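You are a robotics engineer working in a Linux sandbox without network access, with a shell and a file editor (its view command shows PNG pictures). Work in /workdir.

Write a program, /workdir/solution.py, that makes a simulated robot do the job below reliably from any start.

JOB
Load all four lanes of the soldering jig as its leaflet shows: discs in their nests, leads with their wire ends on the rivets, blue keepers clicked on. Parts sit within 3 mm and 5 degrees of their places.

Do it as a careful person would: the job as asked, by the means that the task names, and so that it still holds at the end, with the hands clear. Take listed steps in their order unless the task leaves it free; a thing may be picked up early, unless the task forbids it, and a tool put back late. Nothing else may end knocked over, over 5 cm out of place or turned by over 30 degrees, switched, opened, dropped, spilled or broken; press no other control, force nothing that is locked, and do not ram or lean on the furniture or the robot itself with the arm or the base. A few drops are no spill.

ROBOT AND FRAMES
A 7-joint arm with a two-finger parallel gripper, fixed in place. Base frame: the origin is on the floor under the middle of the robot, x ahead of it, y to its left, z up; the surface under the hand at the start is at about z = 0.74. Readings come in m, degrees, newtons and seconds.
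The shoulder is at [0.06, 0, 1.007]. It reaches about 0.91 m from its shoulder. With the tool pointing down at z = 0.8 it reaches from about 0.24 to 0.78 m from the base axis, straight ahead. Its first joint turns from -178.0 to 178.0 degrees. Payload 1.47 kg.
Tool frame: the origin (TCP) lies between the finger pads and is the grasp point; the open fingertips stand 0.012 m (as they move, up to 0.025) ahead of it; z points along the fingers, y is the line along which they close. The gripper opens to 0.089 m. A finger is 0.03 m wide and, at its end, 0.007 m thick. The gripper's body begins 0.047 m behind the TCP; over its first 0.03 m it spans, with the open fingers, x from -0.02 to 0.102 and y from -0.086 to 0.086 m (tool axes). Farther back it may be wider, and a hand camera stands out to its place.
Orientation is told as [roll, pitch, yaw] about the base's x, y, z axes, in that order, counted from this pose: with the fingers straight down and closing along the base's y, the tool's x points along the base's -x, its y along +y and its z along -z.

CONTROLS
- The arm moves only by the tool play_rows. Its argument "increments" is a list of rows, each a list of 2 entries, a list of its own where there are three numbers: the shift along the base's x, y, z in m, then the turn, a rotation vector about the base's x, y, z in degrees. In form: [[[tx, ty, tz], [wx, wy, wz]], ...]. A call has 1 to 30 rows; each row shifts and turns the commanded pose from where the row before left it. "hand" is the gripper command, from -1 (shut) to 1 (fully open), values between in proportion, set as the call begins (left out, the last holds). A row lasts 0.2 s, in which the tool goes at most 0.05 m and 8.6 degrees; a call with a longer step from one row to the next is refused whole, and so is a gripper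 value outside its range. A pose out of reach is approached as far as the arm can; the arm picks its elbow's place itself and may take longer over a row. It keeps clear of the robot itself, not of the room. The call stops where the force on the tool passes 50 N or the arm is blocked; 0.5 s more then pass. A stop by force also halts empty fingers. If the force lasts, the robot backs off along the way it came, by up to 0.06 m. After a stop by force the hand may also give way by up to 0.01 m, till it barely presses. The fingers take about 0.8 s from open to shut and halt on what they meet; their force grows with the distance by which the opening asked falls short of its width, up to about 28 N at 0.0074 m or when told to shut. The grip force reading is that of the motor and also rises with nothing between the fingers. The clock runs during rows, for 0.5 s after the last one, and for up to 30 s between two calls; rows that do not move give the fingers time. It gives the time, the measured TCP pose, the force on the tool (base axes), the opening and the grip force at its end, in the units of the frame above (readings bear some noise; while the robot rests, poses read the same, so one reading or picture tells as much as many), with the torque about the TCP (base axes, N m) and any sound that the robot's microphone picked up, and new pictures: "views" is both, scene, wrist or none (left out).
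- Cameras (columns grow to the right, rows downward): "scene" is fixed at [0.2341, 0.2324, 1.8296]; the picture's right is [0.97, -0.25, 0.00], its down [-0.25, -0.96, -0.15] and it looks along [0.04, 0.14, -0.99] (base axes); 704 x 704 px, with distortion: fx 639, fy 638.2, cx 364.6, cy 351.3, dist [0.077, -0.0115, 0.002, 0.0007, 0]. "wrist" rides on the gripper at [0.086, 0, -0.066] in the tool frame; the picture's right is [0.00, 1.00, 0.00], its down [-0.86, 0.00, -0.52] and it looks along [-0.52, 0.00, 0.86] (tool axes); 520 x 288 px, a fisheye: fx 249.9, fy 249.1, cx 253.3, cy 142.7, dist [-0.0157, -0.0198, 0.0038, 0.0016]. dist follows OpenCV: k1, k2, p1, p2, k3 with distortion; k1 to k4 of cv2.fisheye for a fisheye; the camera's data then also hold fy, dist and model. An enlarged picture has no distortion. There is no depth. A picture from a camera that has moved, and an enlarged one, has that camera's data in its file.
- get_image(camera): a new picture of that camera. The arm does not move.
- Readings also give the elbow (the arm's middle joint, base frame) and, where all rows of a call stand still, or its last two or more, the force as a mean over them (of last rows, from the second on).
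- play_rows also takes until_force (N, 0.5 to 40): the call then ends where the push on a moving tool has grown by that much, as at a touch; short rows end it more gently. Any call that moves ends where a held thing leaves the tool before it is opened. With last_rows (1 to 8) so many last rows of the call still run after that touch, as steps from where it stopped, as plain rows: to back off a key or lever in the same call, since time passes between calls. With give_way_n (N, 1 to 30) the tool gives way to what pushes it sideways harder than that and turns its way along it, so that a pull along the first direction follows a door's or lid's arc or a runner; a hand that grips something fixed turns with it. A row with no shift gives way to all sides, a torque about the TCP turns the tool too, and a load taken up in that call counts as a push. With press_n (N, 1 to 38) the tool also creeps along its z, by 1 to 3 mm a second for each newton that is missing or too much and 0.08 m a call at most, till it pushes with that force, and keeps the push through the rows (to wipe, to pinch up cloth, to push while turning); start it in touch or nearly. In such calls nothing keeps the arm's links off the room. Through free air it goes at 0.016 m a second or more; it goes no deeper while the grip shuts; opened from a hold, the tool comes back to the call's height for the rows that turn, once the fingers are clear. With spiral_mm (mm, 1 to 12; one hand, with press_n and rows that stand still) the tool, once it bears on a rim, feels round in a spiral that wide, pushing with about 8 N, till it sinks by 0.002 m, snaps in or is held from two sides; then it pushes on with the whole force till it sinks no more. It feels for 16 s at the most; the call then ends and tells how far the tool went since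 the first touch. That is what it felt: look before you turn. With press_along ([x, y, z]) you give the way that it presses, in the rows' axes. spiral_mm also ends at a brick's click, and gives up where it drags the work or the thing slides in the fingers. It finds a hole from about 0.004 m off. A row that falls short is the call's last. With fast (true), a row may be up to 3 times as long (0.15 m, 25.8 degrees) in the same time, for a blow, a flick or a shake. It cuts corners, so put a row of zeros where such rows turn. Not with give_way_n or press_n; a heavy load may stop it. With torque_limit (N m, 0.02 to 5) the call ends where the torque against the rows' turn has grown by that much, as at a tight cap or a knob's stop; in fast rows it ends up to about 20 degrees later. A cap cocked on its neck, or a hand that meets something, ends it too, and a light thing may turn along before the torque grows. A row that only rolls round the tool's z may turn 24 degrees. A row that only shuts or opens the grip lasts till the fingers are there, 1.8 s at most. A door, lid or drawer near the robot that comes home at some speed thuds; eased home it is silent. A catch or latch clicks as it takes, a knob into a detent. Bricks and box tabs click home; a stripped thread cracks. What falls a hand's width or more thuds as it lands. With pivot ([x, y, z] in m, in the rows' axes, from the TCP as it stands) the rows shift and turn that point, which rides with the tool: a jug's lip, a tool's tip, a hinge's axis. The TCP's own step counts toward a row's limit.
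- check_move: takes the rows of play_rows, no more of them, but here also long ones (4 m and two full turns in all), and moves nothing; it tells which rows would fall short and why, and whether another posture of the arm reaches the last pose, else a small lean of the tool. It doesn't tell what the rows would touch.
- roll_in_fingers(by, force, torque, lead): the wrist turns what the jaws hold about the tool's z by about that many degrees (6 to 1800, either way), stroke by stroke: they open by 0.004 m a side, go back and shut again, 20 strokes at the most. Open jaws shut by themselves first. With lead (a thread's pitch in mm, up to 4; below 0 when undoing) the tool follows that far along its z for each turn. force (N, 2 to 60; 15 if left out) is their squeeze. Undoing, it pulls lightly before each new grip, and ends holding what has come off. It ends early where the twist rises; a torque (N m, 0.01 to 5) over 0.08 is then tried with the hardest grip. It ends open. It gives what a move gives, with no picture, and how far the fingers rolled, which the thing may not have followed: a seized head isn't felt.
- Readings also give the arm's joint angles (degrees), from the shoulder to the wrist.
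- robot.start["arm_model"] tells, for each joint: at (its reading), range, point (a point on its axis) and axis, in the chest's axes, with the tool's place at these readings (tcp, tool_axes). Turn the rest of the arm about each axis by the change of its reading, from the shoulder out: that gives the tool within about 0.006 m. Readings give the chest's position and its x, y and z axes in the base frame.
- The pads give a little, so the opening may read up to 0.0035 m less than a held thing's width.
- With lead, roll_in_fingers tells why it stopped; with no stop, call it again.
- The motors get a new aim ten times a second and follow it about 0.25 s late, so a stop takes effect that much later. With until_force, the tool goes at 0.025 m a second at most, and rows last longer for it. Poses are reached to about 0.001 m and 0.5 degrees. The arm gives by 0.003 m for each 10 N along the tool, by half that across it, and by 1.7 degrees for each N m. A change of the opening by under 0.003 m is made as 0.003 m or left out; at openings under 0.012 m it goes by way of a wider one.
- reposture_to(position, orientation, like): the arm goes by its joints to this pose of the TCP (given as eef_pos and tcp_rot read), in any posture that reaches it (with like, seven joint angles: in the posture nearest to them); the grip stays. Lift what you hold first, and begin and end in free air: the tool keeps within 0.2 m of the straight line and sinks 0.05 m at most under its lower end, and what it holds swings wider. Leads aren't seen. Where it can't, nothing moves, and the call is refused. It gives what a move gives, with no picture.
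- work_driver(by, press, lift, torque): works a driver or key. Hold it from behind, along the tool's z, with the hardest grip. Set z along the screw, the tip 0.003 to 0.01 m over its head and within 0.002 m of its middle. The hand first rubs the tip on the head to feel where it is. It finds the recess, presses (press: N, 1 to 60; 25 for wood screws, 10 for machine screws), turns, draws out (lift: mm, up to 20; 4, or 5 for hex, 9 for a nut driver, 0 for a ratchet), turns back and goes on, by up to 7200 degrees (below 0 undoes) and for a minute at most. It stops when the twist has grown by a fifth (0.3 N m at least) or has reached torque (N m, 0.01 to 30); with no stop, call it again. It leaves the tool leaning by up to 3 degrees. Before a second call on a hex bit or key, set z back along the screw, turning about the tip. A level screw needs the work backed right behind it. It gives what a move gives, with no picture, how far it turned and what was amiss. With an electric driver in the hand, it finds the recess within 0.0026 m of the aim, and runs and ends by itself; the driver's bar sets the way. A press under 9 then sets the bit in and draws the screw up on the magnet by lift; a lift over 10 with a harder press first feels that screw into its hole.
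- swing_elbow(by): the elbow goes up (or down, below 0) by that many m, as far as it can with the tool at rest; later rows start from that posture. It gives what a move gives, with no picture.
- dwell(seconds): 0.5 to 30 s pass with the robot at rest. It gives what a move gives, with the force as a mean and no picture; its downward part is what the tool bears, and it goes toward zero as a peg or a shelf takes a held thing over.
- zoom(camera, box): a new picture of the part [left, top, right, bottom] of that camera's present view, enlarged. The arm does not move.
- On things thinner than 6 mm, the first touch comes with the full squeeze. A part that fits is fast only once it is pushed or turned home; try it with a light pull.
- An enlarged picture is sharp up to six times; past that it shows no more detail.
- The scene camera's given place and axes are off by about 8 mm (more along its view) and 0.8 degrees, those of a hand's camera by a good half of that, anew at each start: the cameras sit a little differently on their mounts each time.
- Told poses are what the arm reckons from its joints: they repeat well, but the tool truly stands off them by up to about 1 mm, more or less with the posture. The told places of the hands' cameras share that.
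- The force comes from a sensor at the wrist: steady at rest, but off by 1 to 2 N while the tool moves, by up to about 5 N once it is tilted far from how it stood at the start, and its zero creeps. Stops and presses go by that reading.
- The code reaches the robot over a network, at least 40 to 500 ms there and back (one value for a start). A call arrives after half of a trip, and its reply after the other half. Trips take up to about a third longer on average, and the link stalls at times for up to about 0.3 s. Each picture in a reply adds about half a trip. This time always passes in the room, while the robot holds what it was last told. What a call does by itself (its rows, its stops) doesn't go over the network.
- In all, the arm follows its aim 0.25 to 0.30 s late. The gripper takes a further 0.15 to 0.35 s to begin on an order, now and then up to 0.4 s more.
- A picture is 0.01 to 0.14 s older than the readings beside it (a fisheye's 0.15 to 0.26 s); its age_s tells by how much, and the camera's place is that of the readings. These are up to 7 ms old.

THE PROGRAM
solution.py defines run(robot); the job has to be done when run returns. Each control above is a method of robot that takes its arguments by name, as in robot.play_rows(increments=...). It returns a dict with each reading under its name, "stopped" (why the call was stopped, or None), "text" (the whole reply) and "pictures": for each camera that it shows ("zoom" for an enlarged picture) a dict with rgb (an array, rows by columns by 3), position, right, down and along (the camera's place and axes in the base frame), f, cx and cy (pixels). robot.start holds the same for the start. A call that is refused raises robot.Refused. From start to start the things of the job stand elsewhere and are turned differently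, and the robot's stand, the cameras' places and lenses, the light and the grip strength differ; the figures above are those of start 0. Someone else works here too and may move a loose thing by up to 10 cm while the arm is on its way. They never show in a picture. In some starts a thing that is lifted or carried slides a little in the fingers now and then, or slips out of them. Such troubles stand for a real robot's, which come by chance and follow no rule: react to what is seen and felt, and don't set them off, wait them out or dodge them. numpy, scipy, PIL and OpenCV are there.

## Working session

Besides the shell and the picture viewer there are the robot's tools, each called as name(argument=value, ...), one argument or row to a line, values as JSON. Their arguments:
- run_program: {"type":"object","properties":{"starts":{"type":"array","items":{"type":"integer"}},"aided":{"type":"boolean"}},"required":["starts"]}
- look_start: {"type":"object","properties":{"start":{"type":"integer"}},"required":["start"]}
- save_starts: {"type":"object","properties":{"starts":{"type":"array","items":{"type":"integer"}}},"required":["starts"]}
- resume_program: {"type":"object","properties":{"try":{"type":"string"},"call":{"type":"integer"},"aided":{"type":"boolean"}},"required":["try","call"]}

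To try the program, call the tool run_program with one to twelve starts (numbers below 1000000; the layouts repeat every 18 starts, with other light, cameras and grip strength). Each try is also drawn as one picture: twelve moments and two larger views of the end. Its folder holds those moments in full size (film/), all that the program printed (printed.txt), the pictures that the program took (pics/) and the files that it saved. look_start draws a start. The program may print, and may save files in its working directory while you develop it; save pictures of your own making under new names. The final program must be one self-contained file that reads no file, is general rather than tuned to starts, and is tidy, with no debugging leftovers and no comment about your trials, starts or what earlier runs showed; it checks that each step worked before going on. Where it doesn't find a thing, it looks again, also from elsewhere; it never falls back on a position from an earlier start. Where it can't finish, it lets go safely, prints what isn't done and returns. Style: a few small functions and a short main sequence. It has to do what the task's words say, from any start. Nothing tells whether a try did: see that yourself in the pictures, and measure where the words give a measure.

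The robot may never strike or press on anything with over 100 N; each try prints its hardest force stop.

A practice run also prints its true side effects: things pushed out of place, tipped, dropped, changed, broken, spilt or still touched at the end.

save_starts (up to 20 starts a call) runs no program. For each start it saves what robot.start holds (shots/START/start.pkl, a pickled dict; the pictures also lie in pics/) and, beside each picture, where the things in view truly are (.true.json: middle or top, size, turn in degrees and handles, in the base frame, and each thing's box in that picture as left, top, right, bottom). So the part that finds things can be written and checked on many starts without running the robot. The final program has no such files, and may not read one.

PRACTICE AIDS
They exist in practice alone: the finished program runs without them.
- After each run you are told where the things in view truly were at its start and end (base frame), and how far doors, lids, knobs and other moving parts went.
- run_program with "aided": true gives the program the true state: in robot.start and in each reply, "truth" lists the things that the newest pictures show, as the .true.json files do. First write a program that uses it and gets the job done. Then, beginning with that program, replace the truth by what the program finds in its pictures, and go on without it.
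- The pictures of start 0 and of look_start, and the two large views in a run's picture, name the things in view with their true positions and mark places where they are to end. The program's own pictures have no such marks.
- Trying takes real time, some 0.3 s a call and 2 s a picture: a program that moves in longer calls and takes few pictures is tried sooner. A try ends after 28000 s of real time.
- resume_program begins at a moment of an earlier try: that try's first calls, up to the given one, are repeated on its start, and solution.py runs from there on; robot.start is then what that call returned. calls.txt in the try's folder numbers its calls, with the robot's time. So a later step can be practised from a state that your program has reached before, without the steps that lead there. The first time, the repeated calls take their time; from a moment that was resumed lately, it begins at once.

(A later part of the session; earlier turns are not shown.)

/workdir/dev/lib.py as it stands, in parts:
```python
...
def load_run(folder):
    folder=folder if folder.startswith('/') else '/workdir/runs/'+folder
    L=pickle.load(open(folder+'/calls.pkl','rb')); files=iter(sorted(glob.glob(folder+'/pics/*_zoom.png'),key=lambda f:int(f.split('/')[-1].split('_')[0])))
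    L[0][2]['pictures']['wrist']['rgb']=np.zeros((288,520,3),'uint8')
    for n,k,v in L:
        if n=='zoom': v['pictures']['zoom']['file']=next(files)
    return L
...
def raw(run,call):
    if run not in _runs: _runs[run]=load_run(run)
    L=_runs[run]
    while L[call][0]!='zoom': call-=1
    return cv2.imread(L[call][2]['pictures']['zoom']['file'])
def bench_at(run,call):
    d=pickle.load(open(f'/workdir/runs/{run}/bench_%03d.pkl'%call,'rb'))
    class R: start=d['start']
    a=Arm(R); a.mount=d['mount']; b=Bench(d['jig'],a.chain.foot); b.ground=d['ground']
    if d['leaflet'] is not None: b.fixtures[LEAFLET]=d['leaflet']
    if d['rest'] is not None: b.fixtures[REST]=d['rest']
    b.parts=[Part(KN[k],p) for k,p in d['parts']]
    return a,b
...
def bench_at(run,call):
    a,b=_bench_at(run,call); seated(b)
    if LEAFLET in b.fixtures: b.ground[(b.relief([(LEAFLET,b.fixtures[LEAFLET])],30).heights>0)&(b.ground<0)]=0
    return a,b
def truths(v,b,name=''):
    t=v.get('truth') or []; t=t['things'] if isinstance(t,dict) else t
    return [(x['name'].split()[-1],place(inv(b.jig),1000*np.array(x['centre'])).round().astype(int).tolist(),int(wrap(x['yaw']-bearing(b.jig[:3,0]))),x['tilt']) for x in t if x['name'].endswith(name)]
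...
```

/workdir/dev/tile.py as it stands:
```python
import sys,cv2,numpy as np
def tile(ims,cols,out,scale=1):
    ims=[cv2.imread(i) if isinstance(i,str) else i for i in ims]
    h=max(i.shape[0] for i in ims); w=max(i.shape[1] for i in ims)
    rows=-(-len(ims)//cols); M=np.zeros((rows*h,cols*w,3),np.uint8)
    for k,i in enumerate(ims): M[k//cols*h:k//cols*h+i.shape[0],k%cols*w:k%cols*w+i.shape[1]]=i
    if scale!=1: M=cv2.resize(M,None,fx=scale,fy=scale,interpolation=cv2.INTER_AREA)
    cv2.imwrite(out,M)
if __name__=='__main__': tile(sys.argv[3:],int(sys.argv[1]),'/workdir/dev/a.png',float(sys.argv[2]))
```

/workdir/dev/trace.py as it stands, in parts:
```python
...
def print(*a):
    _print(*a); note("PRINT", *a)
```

```bash
cd /workdir; cat src/8_*.py
```

```text
# ---------------------------------------------------------------- handling the parts

def jig_as_seen(bench, views):
    """The jig's pose as close views show it; since both err alike, a part in these views is measured against this."""
    poses = [refine(JIG, views, bench.jig @ shift(y=side), (0.1, 0.1, 0.2, 1, 1, 0.4), (2, 1.5, 1, 0.7))
             for side in (0, 1.8, -1.8)]
    return max(poses, key=lambda pose: support(JIG, views, pose))


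def close_on(arm, bench, move):
    """Come down on a part with open fingers and shut them; gives its pose in the tool's frame."""
    part, tool = move.part, move.part.pose @ move.grasp.pose
    arm.grip(move.opening)
    arm.travel(shift(z=22) @ tool, bench.terrain(1, but=part))
    if not arm.follow([tool], step=5, until_force=4) and arm.pose[2, 3] > tool[2, 3] + 1.5:
        raise Trouble(f"the fingers met something on their way to the {part.kind.name}")
    arm.grip(0)
    return inv(arm.pose) @ part.pose


def pick(arm, bench, move):
    part, hold = move.part, close_on(arm, bench, move)
    if abs(arm.opening - move.grasp.width) > 2 or not arm.follow([shift(z=20) @ arm.aim], step=5, until_force=12):
        arm.grip(move.opening)
        raise Trouble(f"the {part.kind.name} could not be lifted cleanly")
    arm.load, arm.hold = part, shift(y=-(hold @ move.grasp.pose)[1, 3]) @ hold


def measure_hold(arm, bench, goal):
    """See how the part sits in the fingers; gives the view."""
    kind = arm.load.kind
    view = arm.look(surroundings(kind.shape, [arm.pose @ arm.hold, goal], 10))
    guess = view.tool @ arm.hold
    spot = level(guess, place(inv(arm.hold), (0, 0, fingertip(arm.opening) - 4)))
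    steady = refine(kind.shape, [view], guess, kind.steady)
    slid = fit(kind.shape, [view], spot, kind.slide, [inv(spot) @ guess])
    pose = slid if likeness(kind.shape, [view], slid) > 1.5 * likeness(kind.shape, [view], steady) else steady
    note("  steady", _pp(steady, guess), "%.2f" % likeness(kind.shape, [view], steady), "slid", _pp(slid, guess), "%.2f" % likeness(kind.shape, [view], slid))
    if likeness(kind.shape, [view], pose) < 0.25:
        raise Trouble(f"the {kind.name} has turned in the fingers")
    arm.hold = inv(view.tool) @ pose
    view.covers += [(kind.shape, pose), *bench.things(but=arm.load)]
    return view


def lower(arm, tool):
    """Bring the held part down until it touches."""
    arm.go([shift(z=17) @ tool] * 2, step=5)
    arm.follow([shift(z=-2) @ tool], step=2.5, until_force=3)


def insert(arm, seat):
    """Feel the held part into its seat, each time at the nearest place not yet tried; a keeper round about its pins."""
    kind = arm.load.kind
    low, high = np.array(kind.leeway)
    nudges = sorted(product(*map(np.arange, low, high + 0.1, (0.5, 0.5))), key=lambda xy: norm(xy - (low + high) / 2))
    too_high = (seat @ inv(arm.hold))[2, 3] + kind.tolerance + 1.2
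    for _ in range(12):
        lower(arm, seat @ shift(*nudges[0]) @ inv(arm.hold))
        met = np.clip((inv(seat) @ arm.pose @ arm.hold)[:2, 3], low, high)
        note("  lower", nudges[0][0], nudges[0][1], (inv(seat) @ arm.pose @ arm.hold)[:3, 3])
        if kind is KEEPER and arm.pose[2, 3] > too_high:
            arm.wait(5, press_n=12, spiral_mm=3)
            note("  spiral", (inv(seat) @ arm.pose @ arm.hold)[:3, 3])
        if arm.pose[2, 3] < too_high:
            return
        arm.go([shift(z=6) @ arm.aim], step=5)
        if not (nudges := [nudge for nudge in nudges if norm(nudge - met) > kind.catch]):
            break
    raise Trouble(f"the {kind.name} did not go into its place")


def put(arm, bench, move):
    part, terrain = move.part, bench.terrain(1, but=move.part)
    arm.travel(shift(z=20) @ move.goal @ inv(arm.hold), terrain, gently=True)
    if move.lane is None:
        lower(arm, move.goal @ inv(arm.hold))
    else:
        view = measure_hold(arm, bench, move.goal)
        tool = move.goal @ inv(arm.hold)
        if terrain.gap(place(tool, hand_cloud(move.grasp.width, move.opening))) < -3 or arm.chain.solve(tool) is None:
            raise Trouble(f"the {part.kind.name} has slid too far in the fingers")
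        insert(arm, jig_as_seen(bench, [view]) @ inv(bench.jig) @ move.goal)
    arm.load, part.pose = None, move.settled
    arm.grip(move.opening)
    arm.follow([shift(z=25) @ arm.aim], step=12)


def click_on(arm, bench, seat):
    """Press on a keeper's knob with the shut fingers; tells whether it was heard to click or is felt to be down."""
    terrain, top = bench.terrain(1), seat @ shift(z=KNOB_TOP + fingertip(0))
    arm.grip(0)
    tools = sorted((top @ turn("z", end) @ DOWN for end in (0, 180)), key=lambda pose: abs(arm.chain.polar(pose)[5]))
    tool = next((pose for pose in tools if arm.route(shift(z=10) @ pose, terrain)), tools[0])
    arm.travel(shift(z=10) @ tool, terrain)
    arm.follow([shift(z=-3) @ tool], step=4, until_force=4)
    note("  touch %.1f" % (arm.pose - tool)[2, 3], arm.reading["ft_force"])
    arm.wait(8, press_n=32)
    note("  press %.1f" % (arm.pose - tool)[2, 3], arm.reading["ft_force"])
    home = "snap" in str(arm.reading.get("heard")) or abs(arm.pose[2, 3] - tool[2, 3] + 1) < 1.8
    arm.follow([shift(z=25) @ tool], step=12)
    return home


def secure(arm, bench, part, views):
    """Tells whether a part that was just examined sits in a lane; if so, a keeper is clicked on, and the lane noted."""
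    kind, jig = part.kind, jig_as_seen(bench, views)
    middle = shift(*kind.shape.middle)
    for lane, seat in product(bench.empty_lanes(kind), kind.seats):
        seat = shift(y=lane) @ seat
        off = inv(jig @ seat @ middle) @ part.pose @ middle
        if norm(off[:3, 3]) < 20 and norm(turn_vector(off)) < 90: note(" seat", _pp(off))
        sits = norm(off[:3, 3]) < kind.tolerance and norm(turn_vector(off) / kind.askew) < 1
        if sits and (kind is not KEEPER or click_on(arm, bench, jig @ seat)):
            part.pose, part.lane = bench.jig @ seat, lane
            return True
    return False


def slide(arm, bench, move):
    """Pinch a part and slide it along, as far as it goes easily."""
    hold = shift(z=1) @ close_on(arm, bench, move)
    note("  slide w %.1f of %.1f" % (arm.opening, move.grasp.width))
    if arm.opening > 5:
        arm.follow([pose @ inv(hold) for pose in move.way], step=4, until_force=6)
        move.part.pose = arm.pose @ hold
    arm.grip(move.opening)
    arm.follow([shift(z=35) @ arm.aim], step=8)


def stroke(arm, bench, move):
    """Press lightly on a part with the shut fingertips and draw them along, so that it slides or rolls."""
    part, start = move.part, move.part.pose @ move.grasp.pose
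    arm.grip(0)
    arm.travel(shift(z=20) @ start, bench.terrain(1, but=part))
    if arm.follow([shift(z=-4) @ start], step=4, until_force=3):
        raise Trouble(f"the fingertips did not meet the {part.kind.name}")
    lightly = dict(press_n=4, press_along=[0, 0, -1])
    arm.wait(5, **lightly)
    note("  stroke touch %.1f" % (arm.pose - start)[2, 3], arm.reading["ft_force"])
    hand, height = inv(part.pose) @ arm.aim, arm.pose[2, 3]
    for pose in move.way:
        arm.follow([pose @ hand], step=3.5, **lightly)
        if arm.pose[2, 3] < height - 5 or norm(arm.reading["ft_force"]) > 15:
            raise Trouble(f"the {part.kind.name} did not follow the fingertips")
    note("  stroke end", (arm.pose - start)[:3, 3], arm.reading["ft_force"])
    part.pose = move.settled
    arm.follow([shift(z=35) @ arm.aim], step=8)
    arm.grip(50)


def advance(arm, bench, kind):
    """Make one move towards filling the lanes with this kind of part, after a close look at the part."""
    idea = plan(arm, bench, kind, bench.loose())
    part = idea.part if idea else min(bench.loose(kind), key=lambda part: part.tries, default=None)
    if part is None:
        raise Trouble(f"no loose {kind.name} was found")
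    views = examine(arm, bench, part, idea and idea.grasp)
    if part.kind is kind and secure(arm, bench, part, views):
        return
    move = plan(arm, bench, kind, [part])
    part.tries += 1
    if not move:
        raise Trouble(f"the {part.kind.name} cannot be taken")
    bench.misses.append(part.pose @ move.grasp.pose)
    if move.way:
        return slide(arm, bench, move) if move.grasp.width else stroke(arm, bench, move)
    pick(arm, bench, move)
    bench.misses.pop()
    put(arm, bench, move)
    if move.lane and not secure(arm, bench, part, examine(arm, bench, part, move.grasp)):
        raise Trouble(f"the {kind.name} does not sit in its place")


def let_go(arm, bench):
    """Set down what the fingers still hold, on the bare table if that can be reached, and rise."""
    with suppress(Trouble, arm.robot.Refused):
        arm.wait(3)
    if part := arm.load:
        grasp, part.pose = Grasp(inv(arm.hold), arm.opening, 0), arm.pose @ arm.hold
        with suppress(Trouble, arm.robot.Refused):
            if move := Planner(arm, bench, part, *FITS[0]).aside([grasp]):
                arm.travel(shift(z=25) @ move.goal @ grasp.pose, bench.terrain(1, but=part), gently=True)
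        with suppress(Trouble, arm.robot.Refused):
            arm.follow([shift(z=-80) @ arm.aim], step=5, until_force=3)
            arm.load = None
            arm.grip(arm.opening + 14)
    with suppress(Trouble, arm.robot.Refused):
        arm.follow([shift(z=40) @ arm.aim], step=15)


def inspect(arm, bench):
    """See from close by that nothing which could be knocked out of its seat has been."""
    for part in [part for part in bench.parts if part.lane and part.kind is not KEEPER]:
        if part.kind is DISC or part.lane in bench.empty_lanes(KEEPER):
            part.lane, grasp = None, min(part.kind.grasps, key=lambda grasp: grasp.cost)
            for part.tries in range(2):
                if part.lane is None:
                    secure(arm, bench, part, examine(arm, bench, part, grasp))
            if part.lane is None:
                raise Trouble(f"a {part.kind.name} has been knocked out of its place")


def load_lanes(arm, bench):
    """Load kind after kind, looking over the table after each kind and after each trouble, until all is in place."""
    kind, setbacks, troubled = DISC, 0, False
    for _ in range(40):
        try:
            survey(arm, bench)
            if troubled and not bench.empty_lanes(kind):
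                inspect(arm, bench)
                troubled = False
            if not (kind := bench.next_kind()):
                return
            for _ in range(12):
                if bench.empty_lanes(kind):
                    advance(arm, bench, kind)
                    setbacks = 0
        except (Trouble, arm.robot.Refused) as trouble:
            print(f"Setback: {trouble}.")
            let_go(arm, bench)
            setbacks, troubled = setbacks + 1, True
            if setbacks == 8:
                return


def run(robot):
    arm = Arm(robot)
    try:
        bench = calibrate(arm, *find_jig(arm))
    except (Trouble, robot.Refused) as trouble:
        return print(f"Nothing is loaded: {trouble}.")
    load_lanes(arm, bench)
    missing = [f"{len(bench.empty_lanes(kind))} {kind.name}(s)" for kind in KINDS if bench.empty_lanes(kind)]
    print(f"Not loaded: {', '.join(missing)}." if missing else "All four lanes are loaded.")
```

```bash
cd /workdir; ls runs/028_start2 runs/028_start2/film; cat dev/log.sh dev/mv.sh dev/ctx.sh; cat dev/drops3.py; head -c 6000 runs/028_start2/printed.txt
```

```text
runs/028_start2:
bench_024.pkl
bench_052.pkl
bench_130.pkl
bench_154.pkl
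bench_179.pkl
bench_206.pkl
bench_314.pkl
bench_377.pkl
bench_498.pkl
bench_581.pkl
bench_638.pkl
calls.pkl
calls.txt
film
film.png
locs.pkl
log.txt
pics
printed.txt
solution.py

runs/028_start2/film:
00_0s.png
01_55s.png
02_111s.png
03_165s.png
04_260s.png
05_420s.png
06_677s.png
07_904s.png
08_1209s.png
09_1444s.png
10_1820s.png
11_2202s.png
#!/bin/bash
# log.sh run from to [grep -v pattern]
awk -v a=$2 -v b=$3 '$1>=a && $1<=b' /workdir/runs/$1/log.txt | grep -Ev "${4:- jig | hold }" | sed 's/\. / /g; s/\.\]/]/g; s/-0 /0 /g; s/  */ /g; s/\[ /[/g; s/ \]/]/g; s/stopped in row/row/; s/: the force on the tool / F /; s/play_rows//; s/ None$//; s/PRINT Trying again://; s/.until_force.: /uf/' | cut -c1-135
#!/bin/bash
# mv.sh run t0 t1 [extra pattern]
awk -v a=${2:-0} -v b=${3:-99999} '$1>=a && $1<=b' /workdir/runs/$1/log.txt | grep -E "PRINT|MOVE|DROP|stroke|SURVEY|NO PLAN${4:+|$4}" | grep -v "forced drop" | sed 's/\. / /g; s/\.\]/]/g; s/-0 /0 /g; s/  */ /g; s/\[ /[/g; s/ \]/]/g; s/PRINT Setback:/!!/; s/pick \[.*from/from/; s/play_rows//' | cut -c1-125
#!/bin/bash
# ctx.sh run pattern before [exclude]
grep -Ev "${4:- jig | hold | stock }" /workdir/runs/$1/log.txt | grep -B$3 -E "$2" | sed 's/\. / /g; s/\.\]/]/g; s/-0 /0 /g; s/  */ /g; s/\[ /[/g; s/ \]/]/g; s/stopped in row/row/; s/: the force on the tool / F /; s/play_rows//; s/ None$//; s/PRINT Setback:/!!/; s/.until_force.: /uf/' | cut -c1-140


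# ---- development: let discs and leads fall on the jig; stop before the keepers
_DROPS = dict(left=dict(disc=3, lead=1), rng=None, last=-99)
_put = put
def put(arm, bench, move):
    D = _DROPS; name = move.part.kind.name
    D["rng"] = R = D["rng"] or np.random.default_rng(int(abs(arm.mount[0, 3]) * 1e4))
    calm = all(abs((inv(bench.jig) @ p.pose)[1, 3]) > 112 for p in bench.loose(move.part.kind) if p is not move.part)
    if D["left"].get(name) and move.lane and calm and _T[0] > D["last"] + 90 and (name == "disc" or R.random() < 0.4):
        D["left"][name] -= 1; D["last"] = _T[0]
        spot = (R.uniform(10, 95), R.uniform(-85, 85), 64) if name == "disc" else (R.uniform(-190, -150), R.uniform(-85, 85), 74)
        goal = shift(*(place(bench.jig, spot) - move.goal[:3, 3])) @ move.goal @ inv(arm.hold)
        goal = goal if name == "disc" else goal @ turn("z", R.normal() * 15)
        arm.travel(goal, bench.terrain(1, but=move.part), gently=True); arm.load = None
        arm.follow([shift(*R.normal(size=2) * 8) @ arm.aim], step=4, hand=0.2)
        arm.grip(0); note("FORCED DROP", name, (inv(bench.jig) @ arm.pose)[:3, 3].astype(int))
        raise Trouble("fd")
    _put(arm, bench, move)
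_next = Bench.next_kind
Bench.next_kind = lambda s: None if _next(s) is KEEPER else _next(s)
Setback: fd.
Setback: the disc could not be lifted cleanly.
Setback: the disc could not be lifted cleanly.
Setback: the disc could not be lifted cleanly.
Setback: fd.
Setback: the disc is not where it seemed to be.
Setback: the disc is not where it seemed to be.
Setback: the disc is not where it seemed to be.
Setback: the disc is not where it seemed to be.
Setback: the disc is not where it seemed to be.
Setback: the disc is not where it seemed to be.
)
    ~~~~~~^^^^^^^^^^^^
  File "solution.py", line 1665, in g
    r = f(*a, **k)
  File "solution.py", line 1149, in survey
    examine(arm, bench, part)
    ~~~~~~~^^^^^^^^^^^^^^^^^^
  File "solution.py", line 1113, in examine
    arm.travel(stand, terrain)
    ~~~~~~~~~~^^^^^^^^^^^^^^^^
  File "solution.py", line 710, in travel
    self.go([goal] * 3)
    ~~~~~~~^^^^^^^^^^^^
  File "solution.py", line 630, in go
    if not self.follow(poses, step):
           ~~~~~~~~~~~^^^^^^^^^^^^^
  File "solution.py", line 625, in follow
    if not self.arrived(stretch[-1], self.robot.play_rows(increments=rows, **options), feeling):
                                     ~~~~~~~~~~~~~~~~~~~~^^^^^^^^^^^^^^^^^^^^^^^^^^^^
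  File "solution.py", line 1730, in f
    if _T[0] > 2200: raise RuntimeError("dev time limit")
                     ^^^^^^^^^^^^^^^^^^^^^^^^^^^^^^^^^^^^
RuntimeError: dev time limit

sim 2201 cpu 1265 calls 670 pics 196
```

```bash
cd /workdir; cat dev/lib.py | head -150; cat dev/hook.py dev/trace.py dev/save_bench.py
```

```text
import glob,pickle,json,sys,time,re
sys.path.insert(0,'/workdir/dev')
from tile import tile
exec(''.join(open(f).read() for f in sorted(glob.glob('/workdir/src/[1-9]_*.py'))))
np.set_printoptions(precision=2,suppress=True,linewidth=170)
def draw(view,rgb,things,count=900):
    im=(255*(rgb[:,:,::-1]/255.)**.8).astype('uint8').copy()
    for shape,pose,col in things:
        P,_,_=view.outline(shape,pose,count)
        for u in view.project(P): im[int(round(u[1])),int(round(u[0]))]=col
    return im
import os
def load_run(folder):
    folder=folder if folder.startswith('/') else '/workdir/runs/'+folder
    L=pickle.load(open(folder+'/calls.pkl','rb')); files=iter(sorted(glob.glob(folder+'/pics/*_zoom.png'),key=lambda f:int(f.split('/')[-1].split('_')[0])))
    L[0][2]['pictures']['wrist']['rgb']=np.zeros((288,520,3),'uint8')
    for n,k,v in L:
        if n=='zoom': v['pictures']['zoom']['file']=next(files)
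    return L
def picture(v):
    p=dict(v['pictures']['zoom']); p['rgb']=cv2.imread(p['file'])[:,:,::-1].copy(); return p
class Replay:
    Refused=ValueError
    def __init__(s,folder): s.L=load_run(folder); s.start=s.L[0][2]; s.i=0
    def __getattr__(s,n):
        def f(**k):
            s.i+=1; m,_,v=s.L[s.i]; assert m==n,(s.i,m,n)
            return {**v,'pictures':{'zoom':picture(v)}} if n=='zoom' else v
        return f
def views_of(L,mount=None):
    """call number -> view, with .rgb"""
    class R: start=L[0][2]
    a=Arm(R); out={}; w=89
    for i,(n,k,v) in enumerate(L):
        w=1000*v.get('width',w/1000)
        if n=='zoom':
            p=picture(v); out[i]=View(p,camera_pose(p)@inv(a.told_mount),a.told_mount if mount is None else mount,w); out[i].rgb=p['rgb']
    return a,out
def truth(n): return json.load(open(f'/workdir/shots/{n}/pics/000_scene.true.json'))['things']
def bench_of(n):
    d=pickle.load(open(f'/workdir/dev/bench{n}.pkl','rb'))
    class R: start=d['start']
    a=Arm(R); a.mount=d['mount']; b=Bench(d['jig'],a.chain.foot); b.ground=d['ground']; b.fixtures[LEAFLET]=d['leaflet']
    if d['rest'] is not None: b.fixtures[REST]=d['rest']
    b.parts=[Part({k.name:k for k in (DISC,LEAD,KEEPER)}[k],p) for k,p in d['parts']]
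    for p in b.parts:
        flat=lowered(p.kind,p.pose if p.kind is LEAD else righted(p.kind,p.pose,max(p.kind.stances,key=lambda s:s[2]@p.pose[2])),b.jig[2,3])
        if p.kind is not LEAD or flat[2,3]>p.pose[2,3]: p.pose=flat
    return a,b
def hmap(b):
    h=b.terrain(1).heights; im=cv2.applyColorMap(np.uint8(np.clip(h*3+30,0,255)*(h>=0)),cv2.COLORMAP_TURBO); return np.rot90(im[::-1][60:1060,200:900][::-1],1)[:,::-1].copy()
def pic(run,call):
    return f'/workdir/runs/{run}/pics/%03d_zoom.png'%call
KN={k.name:k for k in KINDS}
_runs={}
def loc_case(run,entry):
    """views of a recorded locate call"""
    if run not in _runs: _runs[run]=load_run(run)
    L=_runs[run]; views=[]
    class R: start=L[0][2]
    a=Arm(R)
    for call,camera,covers in entry['views']:
        p=picture(L[call][2]); w=next(1000*L[i][2]['width'] for i in range(call,-1,-1) if 'width' in L[i][2])
        v=View(p,camera_pose(p)@inv(a.told_mount),a.told_mount,w); v.camera=camera; v.rgb=p['rgb']; v.covers+=[(KN[n].shape,q) for n,q in covers]; views.append(v)
    return views
def locs(run): return pickle.load(open(f'/workdir/runs/{run}/locs.pkl','rb'))
def show_loc(run,call,extra=()):
    e=[e for e in locs(run) if e['call']==call][-1]; V=loc_case(run,e); k=KN[e['kind']]
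    T=[(k.shape,p,(0,255,255)) for p in e['exp']]+([(k.shape,e['pose'],(0,255,0))] if e['pose'] is not None else [])
    print(run,call,k.name,'exp',[round(likeness(k.shape,V,p),2) for p in e['exp']],'found',None if e['pose'] is None else round(likeness(k.shape,V,e['pose']),2))
    return [draw(v,v.rgb,T,500) for v in V]
def raw(run,call):
    if run not in _runs: _runs[run]=load_run(run)
    L=_runs[run]
    while L[call][0]!='zoom': call-=1
    return cv2.imread(L[call][2]['pictures']['zoom']['file'])
def bench_at(run,call):
    d=pickle.load(open(f'/workdir/runs/{run}/bench_%03d.pkl'%call,'rb'))
    class R: start=d['start']
    a=Arm(R); a.mount=d['mount']; b=Bench(d['jig'],a.chain.foot); b.ground=d['ground']
    if d['leaflet'] is not None: b.fixtures[LEAFLET]=d['leaflet']
    if d['rest'] is not None: b.fixtures[REST]=d['rest']
    b.parts=[Part(KN[k],p) for k,p in d['parts']]
    return a,b
def survey_views(run,call,mount,jig,n=4):
    """the n station views up to this call, newest pair first"""
    if run not in _runs: _runs[run]=load_run(run)
    L=_runs[run]
    class R: start=L[0][2]
    a=Arm(R); idx=[i for i in range(call+1) if L[i][0]=='zoom'][-n:]; out=[]
    for pair in (idx[k:k+2] for k in range(0,n,2)):
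        V=[]
        for i in pair:
            p=picture(L[i][2]); v=View(p,camera_pose(p)@inv(a.told_mount),mount,89); v.rgb=p['rgb']; V.append(v)
        seen=refine(JIG,V,jig,(0.15,0.15,0.3,2,2,1))
        for v in V: v.camera=jig@inv(seen)@v.camera
        out=V+out
    return out
def seated(b):
    for p in b.parts:
        for y in LANES:
            for s in p.kind.seats:
                if apart(p.pose,b.jig@shift(y=y)@s)[0]<0.01: p.lane=y
_bench_at=bench_at
def bench_at(run,call):
    a,b=_bench_at(run,call); seated(b)
    if LEAFLET in b.fixtures: b.ground[(b.relief([(LEAFLET,b.fixtures[LEAFLET])],30).heights>0)&(b.ground<0)]=0
    return a,b
def truths(v,b,name=''):
    t=v.get('truth') or []; t=t['things'] if isinstance(t,dict) else t
    return [(x['name'].split()[-1],place(inv(b.jig),1000*np.array(x['centre'])).round().astype(int).tolist(),int(wrap(x['yaw']-bearing(b.jig[:3,0]))),x['tilt']) for x in t if x['name'].endswith(name)]
def cases(kind=None,pat='019'):
    out=[]
    for f in sorted(glob.glob(f'/workdir/runs/{pat}_start*/cases.pkl')):
        run=f.split('/')[-2]
        for c in pickle.load(open(f,'rb')):
            if kind in (None,c['kind']):
                c['run']=run; c['benchcall']=int(sorted(glob.glob(f'/workdir/runs/{run}/bench_*.pkl'))[0][-7:-4]); out.append(c)
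    return out
def case_views(c,which='close'): return loc_case(c['run'],dict(views=c[which]))
def label(im,t): im=im.copy(); cv2.putText(im,str(t),(8,40),0,1.3,(0,255,255),3); return im


# ---- development recorder
import pickle as _pickle, time as _time, traceback as _tb
_run = run
LOG = []
def note(*a):
    open("log.txt", "a").write("%6.1f " % _T[0] + " ".join(str(x) for x in a) + "\n")
_T = [0.0]
class _Rec:
    def __init__(s, r): s.r, s.start, s.Refused = r, r.start, r.Refused; LOG.append(("start", {}, s.slim(r.start)))
    def slim(s, v): return {**v, "pictures": {k: {**p, "rgb": None} for k, p in v.get("pictures", {}).items()}}
    def __getattr__(s, n):
        def f(**k):
            v = getattr(s.r, n)(**k); LOG.append((n, k, s.slim(v))); _T[0] = v.get("time_s", _T[0])
            if v.get("stopped") or v.get("heard"): note("  call", len(LOG) - 1, n, {a: b for a, b in k.items() if a != "increments"}, str(v.get("stopped"))[:40], v.get("eef_pos"), v.get("ft_force"), v.get("heard"))
            if _T[0] > 2200: raise RuntimeError("dev time limit")
            return v
        return f
def run(robot):
    np.set_printoptions(precision=1, suppress=True, linewidth=200)
    t = _time.process_time()
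    try: _run(_Rec(robot))
    except Exception: print(_tb.format_exc()[-900:])
    finally:
        _pickle.dump(LOG, open("calls.pkl", "wb")); print("sim %.0f cpu %.0f calls %d pics %d" % (_T[0], _time.process_time() - t, len(LOG), sum(c[0] == "zoom" for c in LOG)))


# ---- development tracing
def _pp(pose, ref=None):
    if ref is not None: pose = inv(ref) @ pose
    return "%s %s" % (pose[:3, 3].round(1), turn_vector(pose).round(1))
def _wrap(name, before=None, after=None):
    f = globals()[name]
    def g(*a, **k):
        s = before(*a, **k) if before else None
        r = f(*a, **k)
        if after: after(s, r, *a, **k)
        return r
    globals()[name] = g
def _desc(s, m, arm, b, kind, parts):
    if not m: return note("NO PLAN", kind.name, len(parts))
    t = m.part.pose @ m.grasp.pose; g = m.goal @ m.grasp.pose
    if len(parts) == 1: note(("DRAG w%d l%d d%d/%d " % (m.grasp.width, 180 - tilt(t[:3, 2]), *apart(m.goal, m.part.pose)) if m.way else "") + "MOVE %s c%.1f o%d lane %s t%d>%d pick %s put %s from %s to %s" % (m.part.kind.name, m.grasp.cost, m.opening - m.grasp.width, m.lane, tilt(m.part.pose[:3, 2]), tilt(m.settled[:3, 2]), arm.chain.polar(t).round().astype(int)[[1, 3, 4, 5]], arm.chain.polar(g).round().astype(int)[[1, 3, 4, 5]], (inv(b.jig) @ m.part.pose)[:3, 3].astype(int), (inv(b.jig) @ m.settled)[:2, 3].astype(int)))
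_wrap("plan", None, _desc)
LOCS = []
def _loc(s, r, kind, views, spot, table, *exp):
    names = {k.shape: k.name for k in KINDS}
    LOCS.append(dict(call=len(LOG) - 1, kind=kind.name, spot=spot, table=table, exp=exp, pose=r[0], merit=r[1], views=[(v.call, v.camera, [(names[c], p) for c, p in v.covers[1:]]) for v in views]))
    _pickle.dump(LOCS, open("locs.pkl", "wb"))
    if exp: note(" examine #%d" % (len(LOG) - 1), kind.name, _pp(r[0], exp[0]), "tilt %d like %.2f" % (tilt(r[0][:3, 2]), r[1]))
_wrap("locate", None, _loc)
_zoom = Arm.zoom
def _z(self, *a):
    v = _zoom(self, *a); v.call = len(LOG) - 1; return v
Arm.zoom = _z
_wrap("take_stock", lambda b, v: note(" stock", ["%s%.2f" % (p.kind.name[0], likeness(p.kind.shape, v[:4], p.pose)) for p in b.parts]), lambda s, r, b, v: note(" stock", ["%s%.2f" % (p.kind.name[0], likeness(p.kind.shape, v[:4], p.pose)) for p in b.loose()]))
_wrap("pick", None, lambda s, r, arm, b, m: note(" picked w %.1f" % arm.opening, _pp(arm.hold @ m.grasp.pose)))
_wrap("measure_hold", lambda arm, b, g: arm.hold, lambda s, v, arm, b, g: note(" hold #%d" % (len(LOG) - 1), _pp(arm.hold, s), "w %.1f" % arm.opening))
_wrap("jig_as_seen", None, lambda s, r, b, v: note(" jig", _pp(r, b.jig)))
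_wrap("survey", None, lambda s, r, arm, b: (note("SURVEY #%d" % (len(LOG) - 1), "".join(p.kind.name[0].upper() if p.lane else p.kind.name[0] for p in b.parts)), save_bench(arm, b, "bench_%03d.pkl" % len(LOG))))
_print = print
def print(*a):
    _print(*a); note("PRINT", *a)


def save_bench(arm, bench, name="bench.pkl"):
    import pickle
    start = {**arm.robot.start, "pictures": {"wrist": arm.robot.start["pictures"]["wrist"]}}
    pickle.dump(dict(start=start, mount=arm.mount, jig=bench.jig, ground=bench.ground, leaflet=bench.fixtures.get(LEAFLET), rest=bench.fixtures.get(REST),
                     parts=[(p.kind.name, p.pose) for p in bench.parts]), open(name, "wb"))
```

```bash
cd /workdir; dev/log.sh 028_start2 200 900 | head -90; cat > dev/q1.py <<'E'
exec(open('/workdir/dev/lib.py').read())
L=load_run('028_start2')
z=[i for i,(n,k,v) in enumerate(L) if n=='zoom']
print([ (i,int([L[j][2]['time_s'] for j in range(i,-1,-1) if 'time_s' in L[j][2]][0])) for i in z if 150<i<330])
E
export OMP_NUM_THREADS=1 OPENBLAS_NUM_THREADS=1; python3 dev/q1.py
```

```text
 212.3 stock ['l0.59', 'l0.62', 'l0.57', 'l0.60', 'k0.49', 'k0.47', 'k0.47', 'k0.48', 'd0.71', 'd0.80', 'd0.80']
 212.3 stock ['l0.59', 'l0.62', 'l0.57', 'l0.60', 'k0.49', 'k0.47', 'k0.47', 'k0.48', 'd0.71', 'd0.65']
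 212.3 SURVEY #129 llllkkkkdDDd
 225.9 examine #135 disc [0.4 0.2 0] [0 0 -0.5] tilt 0 like 0.90
 225.9 MOVE disc c3.0 o14 lane None t0>0 pick [590 9 -20 -63] put [533 0 -22 -88] from [55 -55 10] to [-10 -145]
 237.0 PRINT Setback: the disc could not be lifted cleanly.
 250.3 stock ['l0.60', 'l0.63', 'l0.58', 'l0.58', 'k0.49', 'k0.47', 'k0.47', 'k0.48', 'd0.72', 'd0.77', 'd0.79']
 250.3 stock ['l0.60', 'l0.63', 'l0.58', 'l0.58', 'k0.49', 'k0.47', 'k0.47', 'k0.48', 'd0.72', 'd0.67']
 250.3 SURVEY #153 llllkkkkdDDd
 264.3 examine #159 disc [0.1 0.3 0] [0 0 -1.2] tilt 0 like 0.85
 264.3 MOVE disc c3.0 o14 lane None t0>0 pick [586 12 -18 -53] put [533 0 -22 -88] from [46 -63 10] to [-15 -163]
 276.8 PRINT Setback: the disc could not be lifted cleanly.
 289.8 stock ['l0.58', 'l0.62', 'l0.56', 'l0.59', 'k0.49', 'k0.47', 'k0.47', 'k0.48', 'd0.72', 'd0.79', 'd0.79']
 289.8 stock ['l0.58', 'l0.62', 'l0.56', 'l0.59', 'k0.49', 'k0.47', 'k0.47', 'k0.48', 'd0.72', 'd0.68']
 289.8 SURVEY #178 llllkkkkdDDd
 305.8 examine #184 disc [0.1 0.7 0] [0 0 -2.1] tilt 0 like 0.86
 305.8 MOVE disc c0.0 o8 lane -78 t0>0 pick [575 -25 11 -113] put [631 3 -27 7] from [48 -44 10] to [85 -78]
 318.0 picked w 27.9 [0.1 0 0.9] [-0.2 -0.3 0.1]
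 327.4 FORCED DROP disc [78 -12 103]
 327.4 PRINT Setback: fd.
 340.1 stock ['l0.59', 'l0.63', 'l0.57', 'l0.59', 'k0.48', 'k0.47', 'k0.47', 'k0.48', 'd0.72', 'd0.80', 'd0.46']
 340.1 stock ['l0.59', 'l0.63', 'l0.57', 'l0.59', 'k0.48', 'k0.47', 'k0.47', 'k0.48', 'd0.72', 'd0.50']
 340.1 SURVEY #205 llllkkkkdDDd
 359.5 examine #211 disc [-1.2 0 0] [0 0 0] tilt 0 like 0.92
 359.5 MOVE disc c1.3 o14 lane None t0>0 pick [702 1 0 95] put [561 0 -1 0] from [115 -278 0] to [-15 -163]
 371.4 picked w 27.9 [-0.1 0 0.2] [0.1 0 0.2]
 380.6 call 220  {uf3} row 8 F [0.5601, 0.2546, 0.7817] [-0.2, 0.3, 0.5]
 392.5 examine #230 disc [1.2 -0.7 0] [0 0 1.5] tilt 0 like 0.93
 392.5 MOVE disc c0.0 o14 lane -26 t0>0 pick [553 1 -27 2] put [627 1 -27 3] from [-14 -164 0] to [85 -26]
 403.6 picked w 27.9 [0.1 0 0.6] [-0.1 -0.1 -0.1]
 406.7 steady [-0.5 -0.9 -0.8] [0 0 0.8] 0.83 slid [0 -0.9 -0.1] [0.1 -2.4 0.9] 0.80
 411.2 call 241  {uf3} row 8 F [0.5228, 0.4219, 0.8019] [0.7, 0.5, 0.8]
 411.2 lower -0.7000000000000002 0.0 [-0.5 0 -0.6]
 421.3 examine #250 disc [-0.5 -0.3 0.2] [-0.1 -0.4 0.5] tilt 0 like 0.84
 421.3 seat [-0.3 0.5 0.3] [0 -0.4 0.3]
 429.6 examine #256 disc [-6 2.4 0.9] [-175.1 -3.3 -39.5] tilt 154 like 0.34
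 449.3 examine #262 disc [11.9 2.4 -13.5] [14.3 -18 15.3] tilt 161 like 0.41
 449.3 PRINT Setback: the disc is not where it seemed to be.
 486.4 stock ['l0.59', 'l0.63', 'l0.56', 'l0.59', 'k0.49', 'k0.47', 'k0.47', 'k0.48', 'd0.79', 'd0.79', 'd0.47']
 486.4 stock ['l0.59', 'l0.63', 'l0.56', 'l0.59', 'k0.49', 'k0.47', 'k0.47', 'k0.48']
 503.7 examine #279 disc [0.4 -0.2 25.9] [-169.4 -47.8 -28.8] tilt 159 like 0.37
 525.2 examine #285 disc [0.1 -0.2 -0.2] [0.2 0.4 1.2] tilt 159 like 0.32
 560.6 examine #291 disc [0.4 15.5 -9.1] [131 -107.1 23.5] tilt 162 like 0.32
 582.9 examine #297 disc [6.8 2.4 2.2] [-16.3 62 -9.6] tilt 99 like 0.33
 621.4 examine #303 disc [5.3 -12.1 5.7] [121.1 -103 29.4] tilt 154 like 0.43
 644.2 examine #309 disc [19.2 -1.7 -2.1] [-68.5 -7.2 151.1] tilt 156 like 0.40
 678.6 stock ['l0.64', 'l0.68', 'l0.64', 'l0.62', 'k0.56', 'k0.48', 'k0.44', 'k0.46', 'd0.80', 'd0.79', 'd0.47']
 678.6 stock ['l0.64', 'l0.68', 'l0.64', 'l0.62', 'k0.56', 'k0.48', 'k0.44', 'k0.46', 'd0.50']
 678.6 SURVEY #313 llllkkkkDDDd
 696.4 examine #319 disc [-10.1 4.5 -6] [-33.3 -8.6 -13.3] tilt 37 like 0.44
 725.2 examine #325 disc [4.8 8.1 -6.5] [-102.1 14.6 -145.7] tilt 51 like 0.50
 725.2 PRINT Setback: the disc is not where it seemed to be.
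 765.1 stock ['l0.58', 'l0.62', 'l0.57', 'l0.58', 'k0.49', 'k0.48', 'k0.47', 'k0.48', 'd0.77', 'd0.77', 'd0.47']
 765.1 stock ['l0.58', 'l0.62', 'l0.57', 'l0.58', 'k0.49', 'k0.48', 'k0.47', 'k0.48']
 784.3 examine #342 disc [1.1 1.3 31.1] [-167.9 -18.6 -30.8] tilt 157 like 0.44
 809.4 examine #348 disc [-0.2 0.4 0.1] [-1 -0.4 -0.8] tilt 158 like 0.36
 848.6 examine #354 disc [1.6 -1.8 31.2] [-171.2 -22.9 -30.3] tilt 159 like 0.43
 873.5 examine #360 disc [0.1 -0.5 0] [0.2 0.2 2] tilt 159 like 0.34
[(152, 250), (153, 250), (156, 261), (159, 264), (173, 285), (174, 285), (177, 289), (178, 289), (181, 301), (184, 305), (200, 335), (201, 335), (204, 340), (205, 340), (208, 356), (211, 359), (226, 388), (230, 392), (239, 406), (247, 417), (250, 421), (253, 426), (256, 429), (259, 446), (262, 449), (268, 482), (269, 482), (272, 486), (273, 486), (276, 500), (279, 503), (282, 522), (285, 525), (288, 556), (291, 560), (294, 579), (297, 582), (300, 615), (303, 621), (306, 641), (309, 644), (312, 678), (313, 678), (316, 693), (319, 696), (322, 722), (325, 725)]
```

```bash
cd /workdir; cat > dev/q1.py <<'E'
exec(open('/workdir/dev/lib.py').read())
tile([raw('028_start2',c) for c in (253,256,259,262,316,319)],3,'/workdir/dev/a.png',0.8)
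E
export OMP_NUM_THREADS=1 OPENBLAS_NUM_THREADS=1; python3 dev/q1.py
```

```text
(no output)
```

View /workdir/dev/a.png

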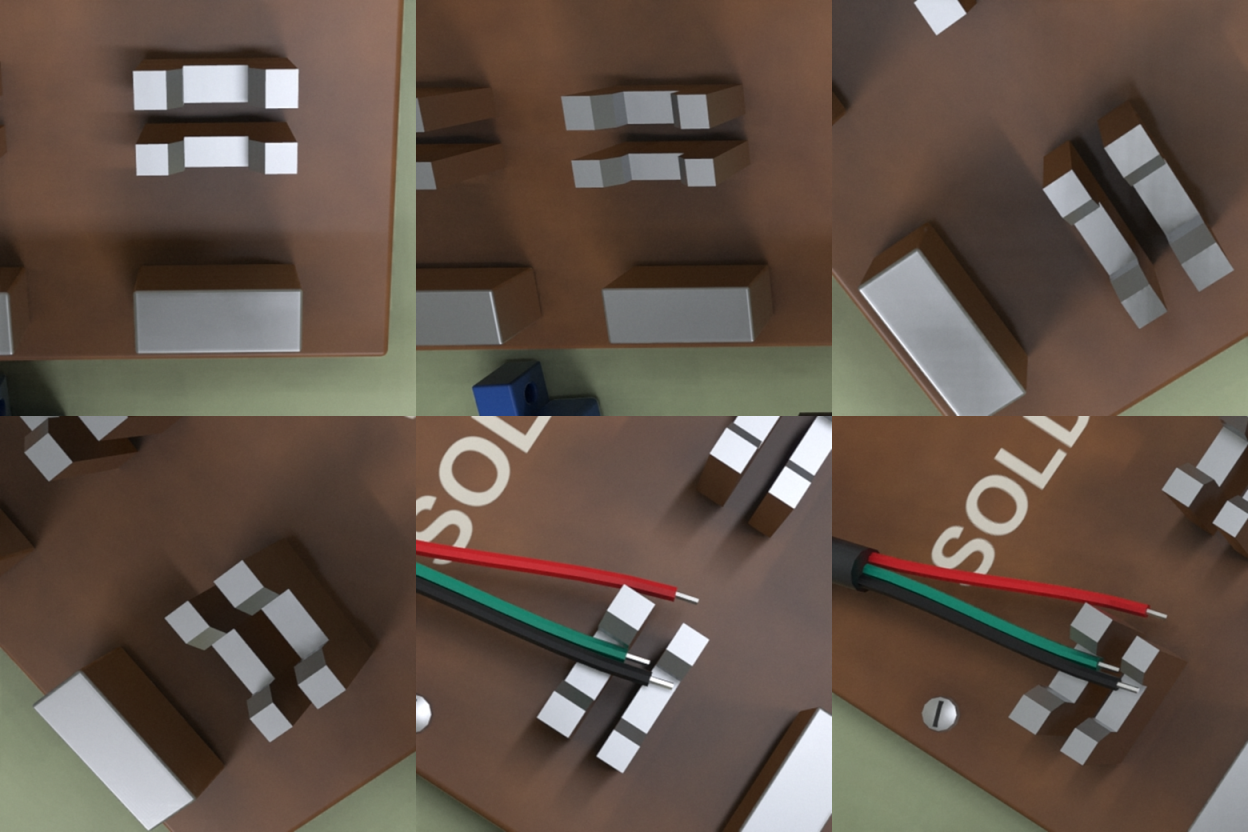

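```bash
cd /workdir; cat > dev/q1.py <<'E'
exec(open('/workdir/dev/lib.py').read())
tile([raw('028_start2',c) for c in (200,201,268,269,247,250)],3,'/workdir/dev/a.png',0.9)
L=load_run('028_start2'); a,b=bench_at('028_start2',206)
for i in (200,268): print(truths(L[i][2],b,'disc'))
print([truths(v,b,'disc') for n,k,v in L[195:200]])
E
export OMP_NUM_THREADS=1 OPENBLAS_NUM_THREADS=1; python3 dev/q1.py
```

```text
[('disc', [117, -274, 11], -107, 0), ('disc', [92, 25, 28], 130, 164), ('disc', [88, 79, 33], 179, 0), ('disc', [90, 26, 33], 179, 0)]
[('disc', [89, -25, 33], 179, 0), ('disc', [92, 25, 28], 130, 164), ('disc', [88, 79, 33], 179, 0), ('disc', [90, 26, 33], 179, 0)]
[[('disc', [117, -274, 11], -107, 0), ('disc', [92, 25, 28], 130, 164), ('disc', [88, 79, 33], 179, 0), ('disc', [90, 26, 33], 179, 0)], [('disc', [117, -274, 11], -107, 0), ('disc', [92, 25, 28], 130, 164), ('disc', [88, 79, 33], 179, 0), ('disc', [90, 26, 33], 179, 0)], [('disc', [117, -274, 11], -107, 0), ('disc', [92, 25, 28], 130, 164), ('disc', [88, 79, 33], 179, 0), ('disc', [90, 26, 33], 179, 0)], [('disc', [117, -274, 11], -107, 0), ('disc', [92, 25, 28], 130, 164), ('disc', [88, 79, 33], 179, 0), ('disc', [90, 26, 33], 179, 0)], [('disc', [117, -274, 11], -107, 0), ('disc', [92, 25, 28], 130, 164), ('disc', [88, 79, 33], 179, 0), ('disc', [90, 26, 33], 179, 0)]]
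```

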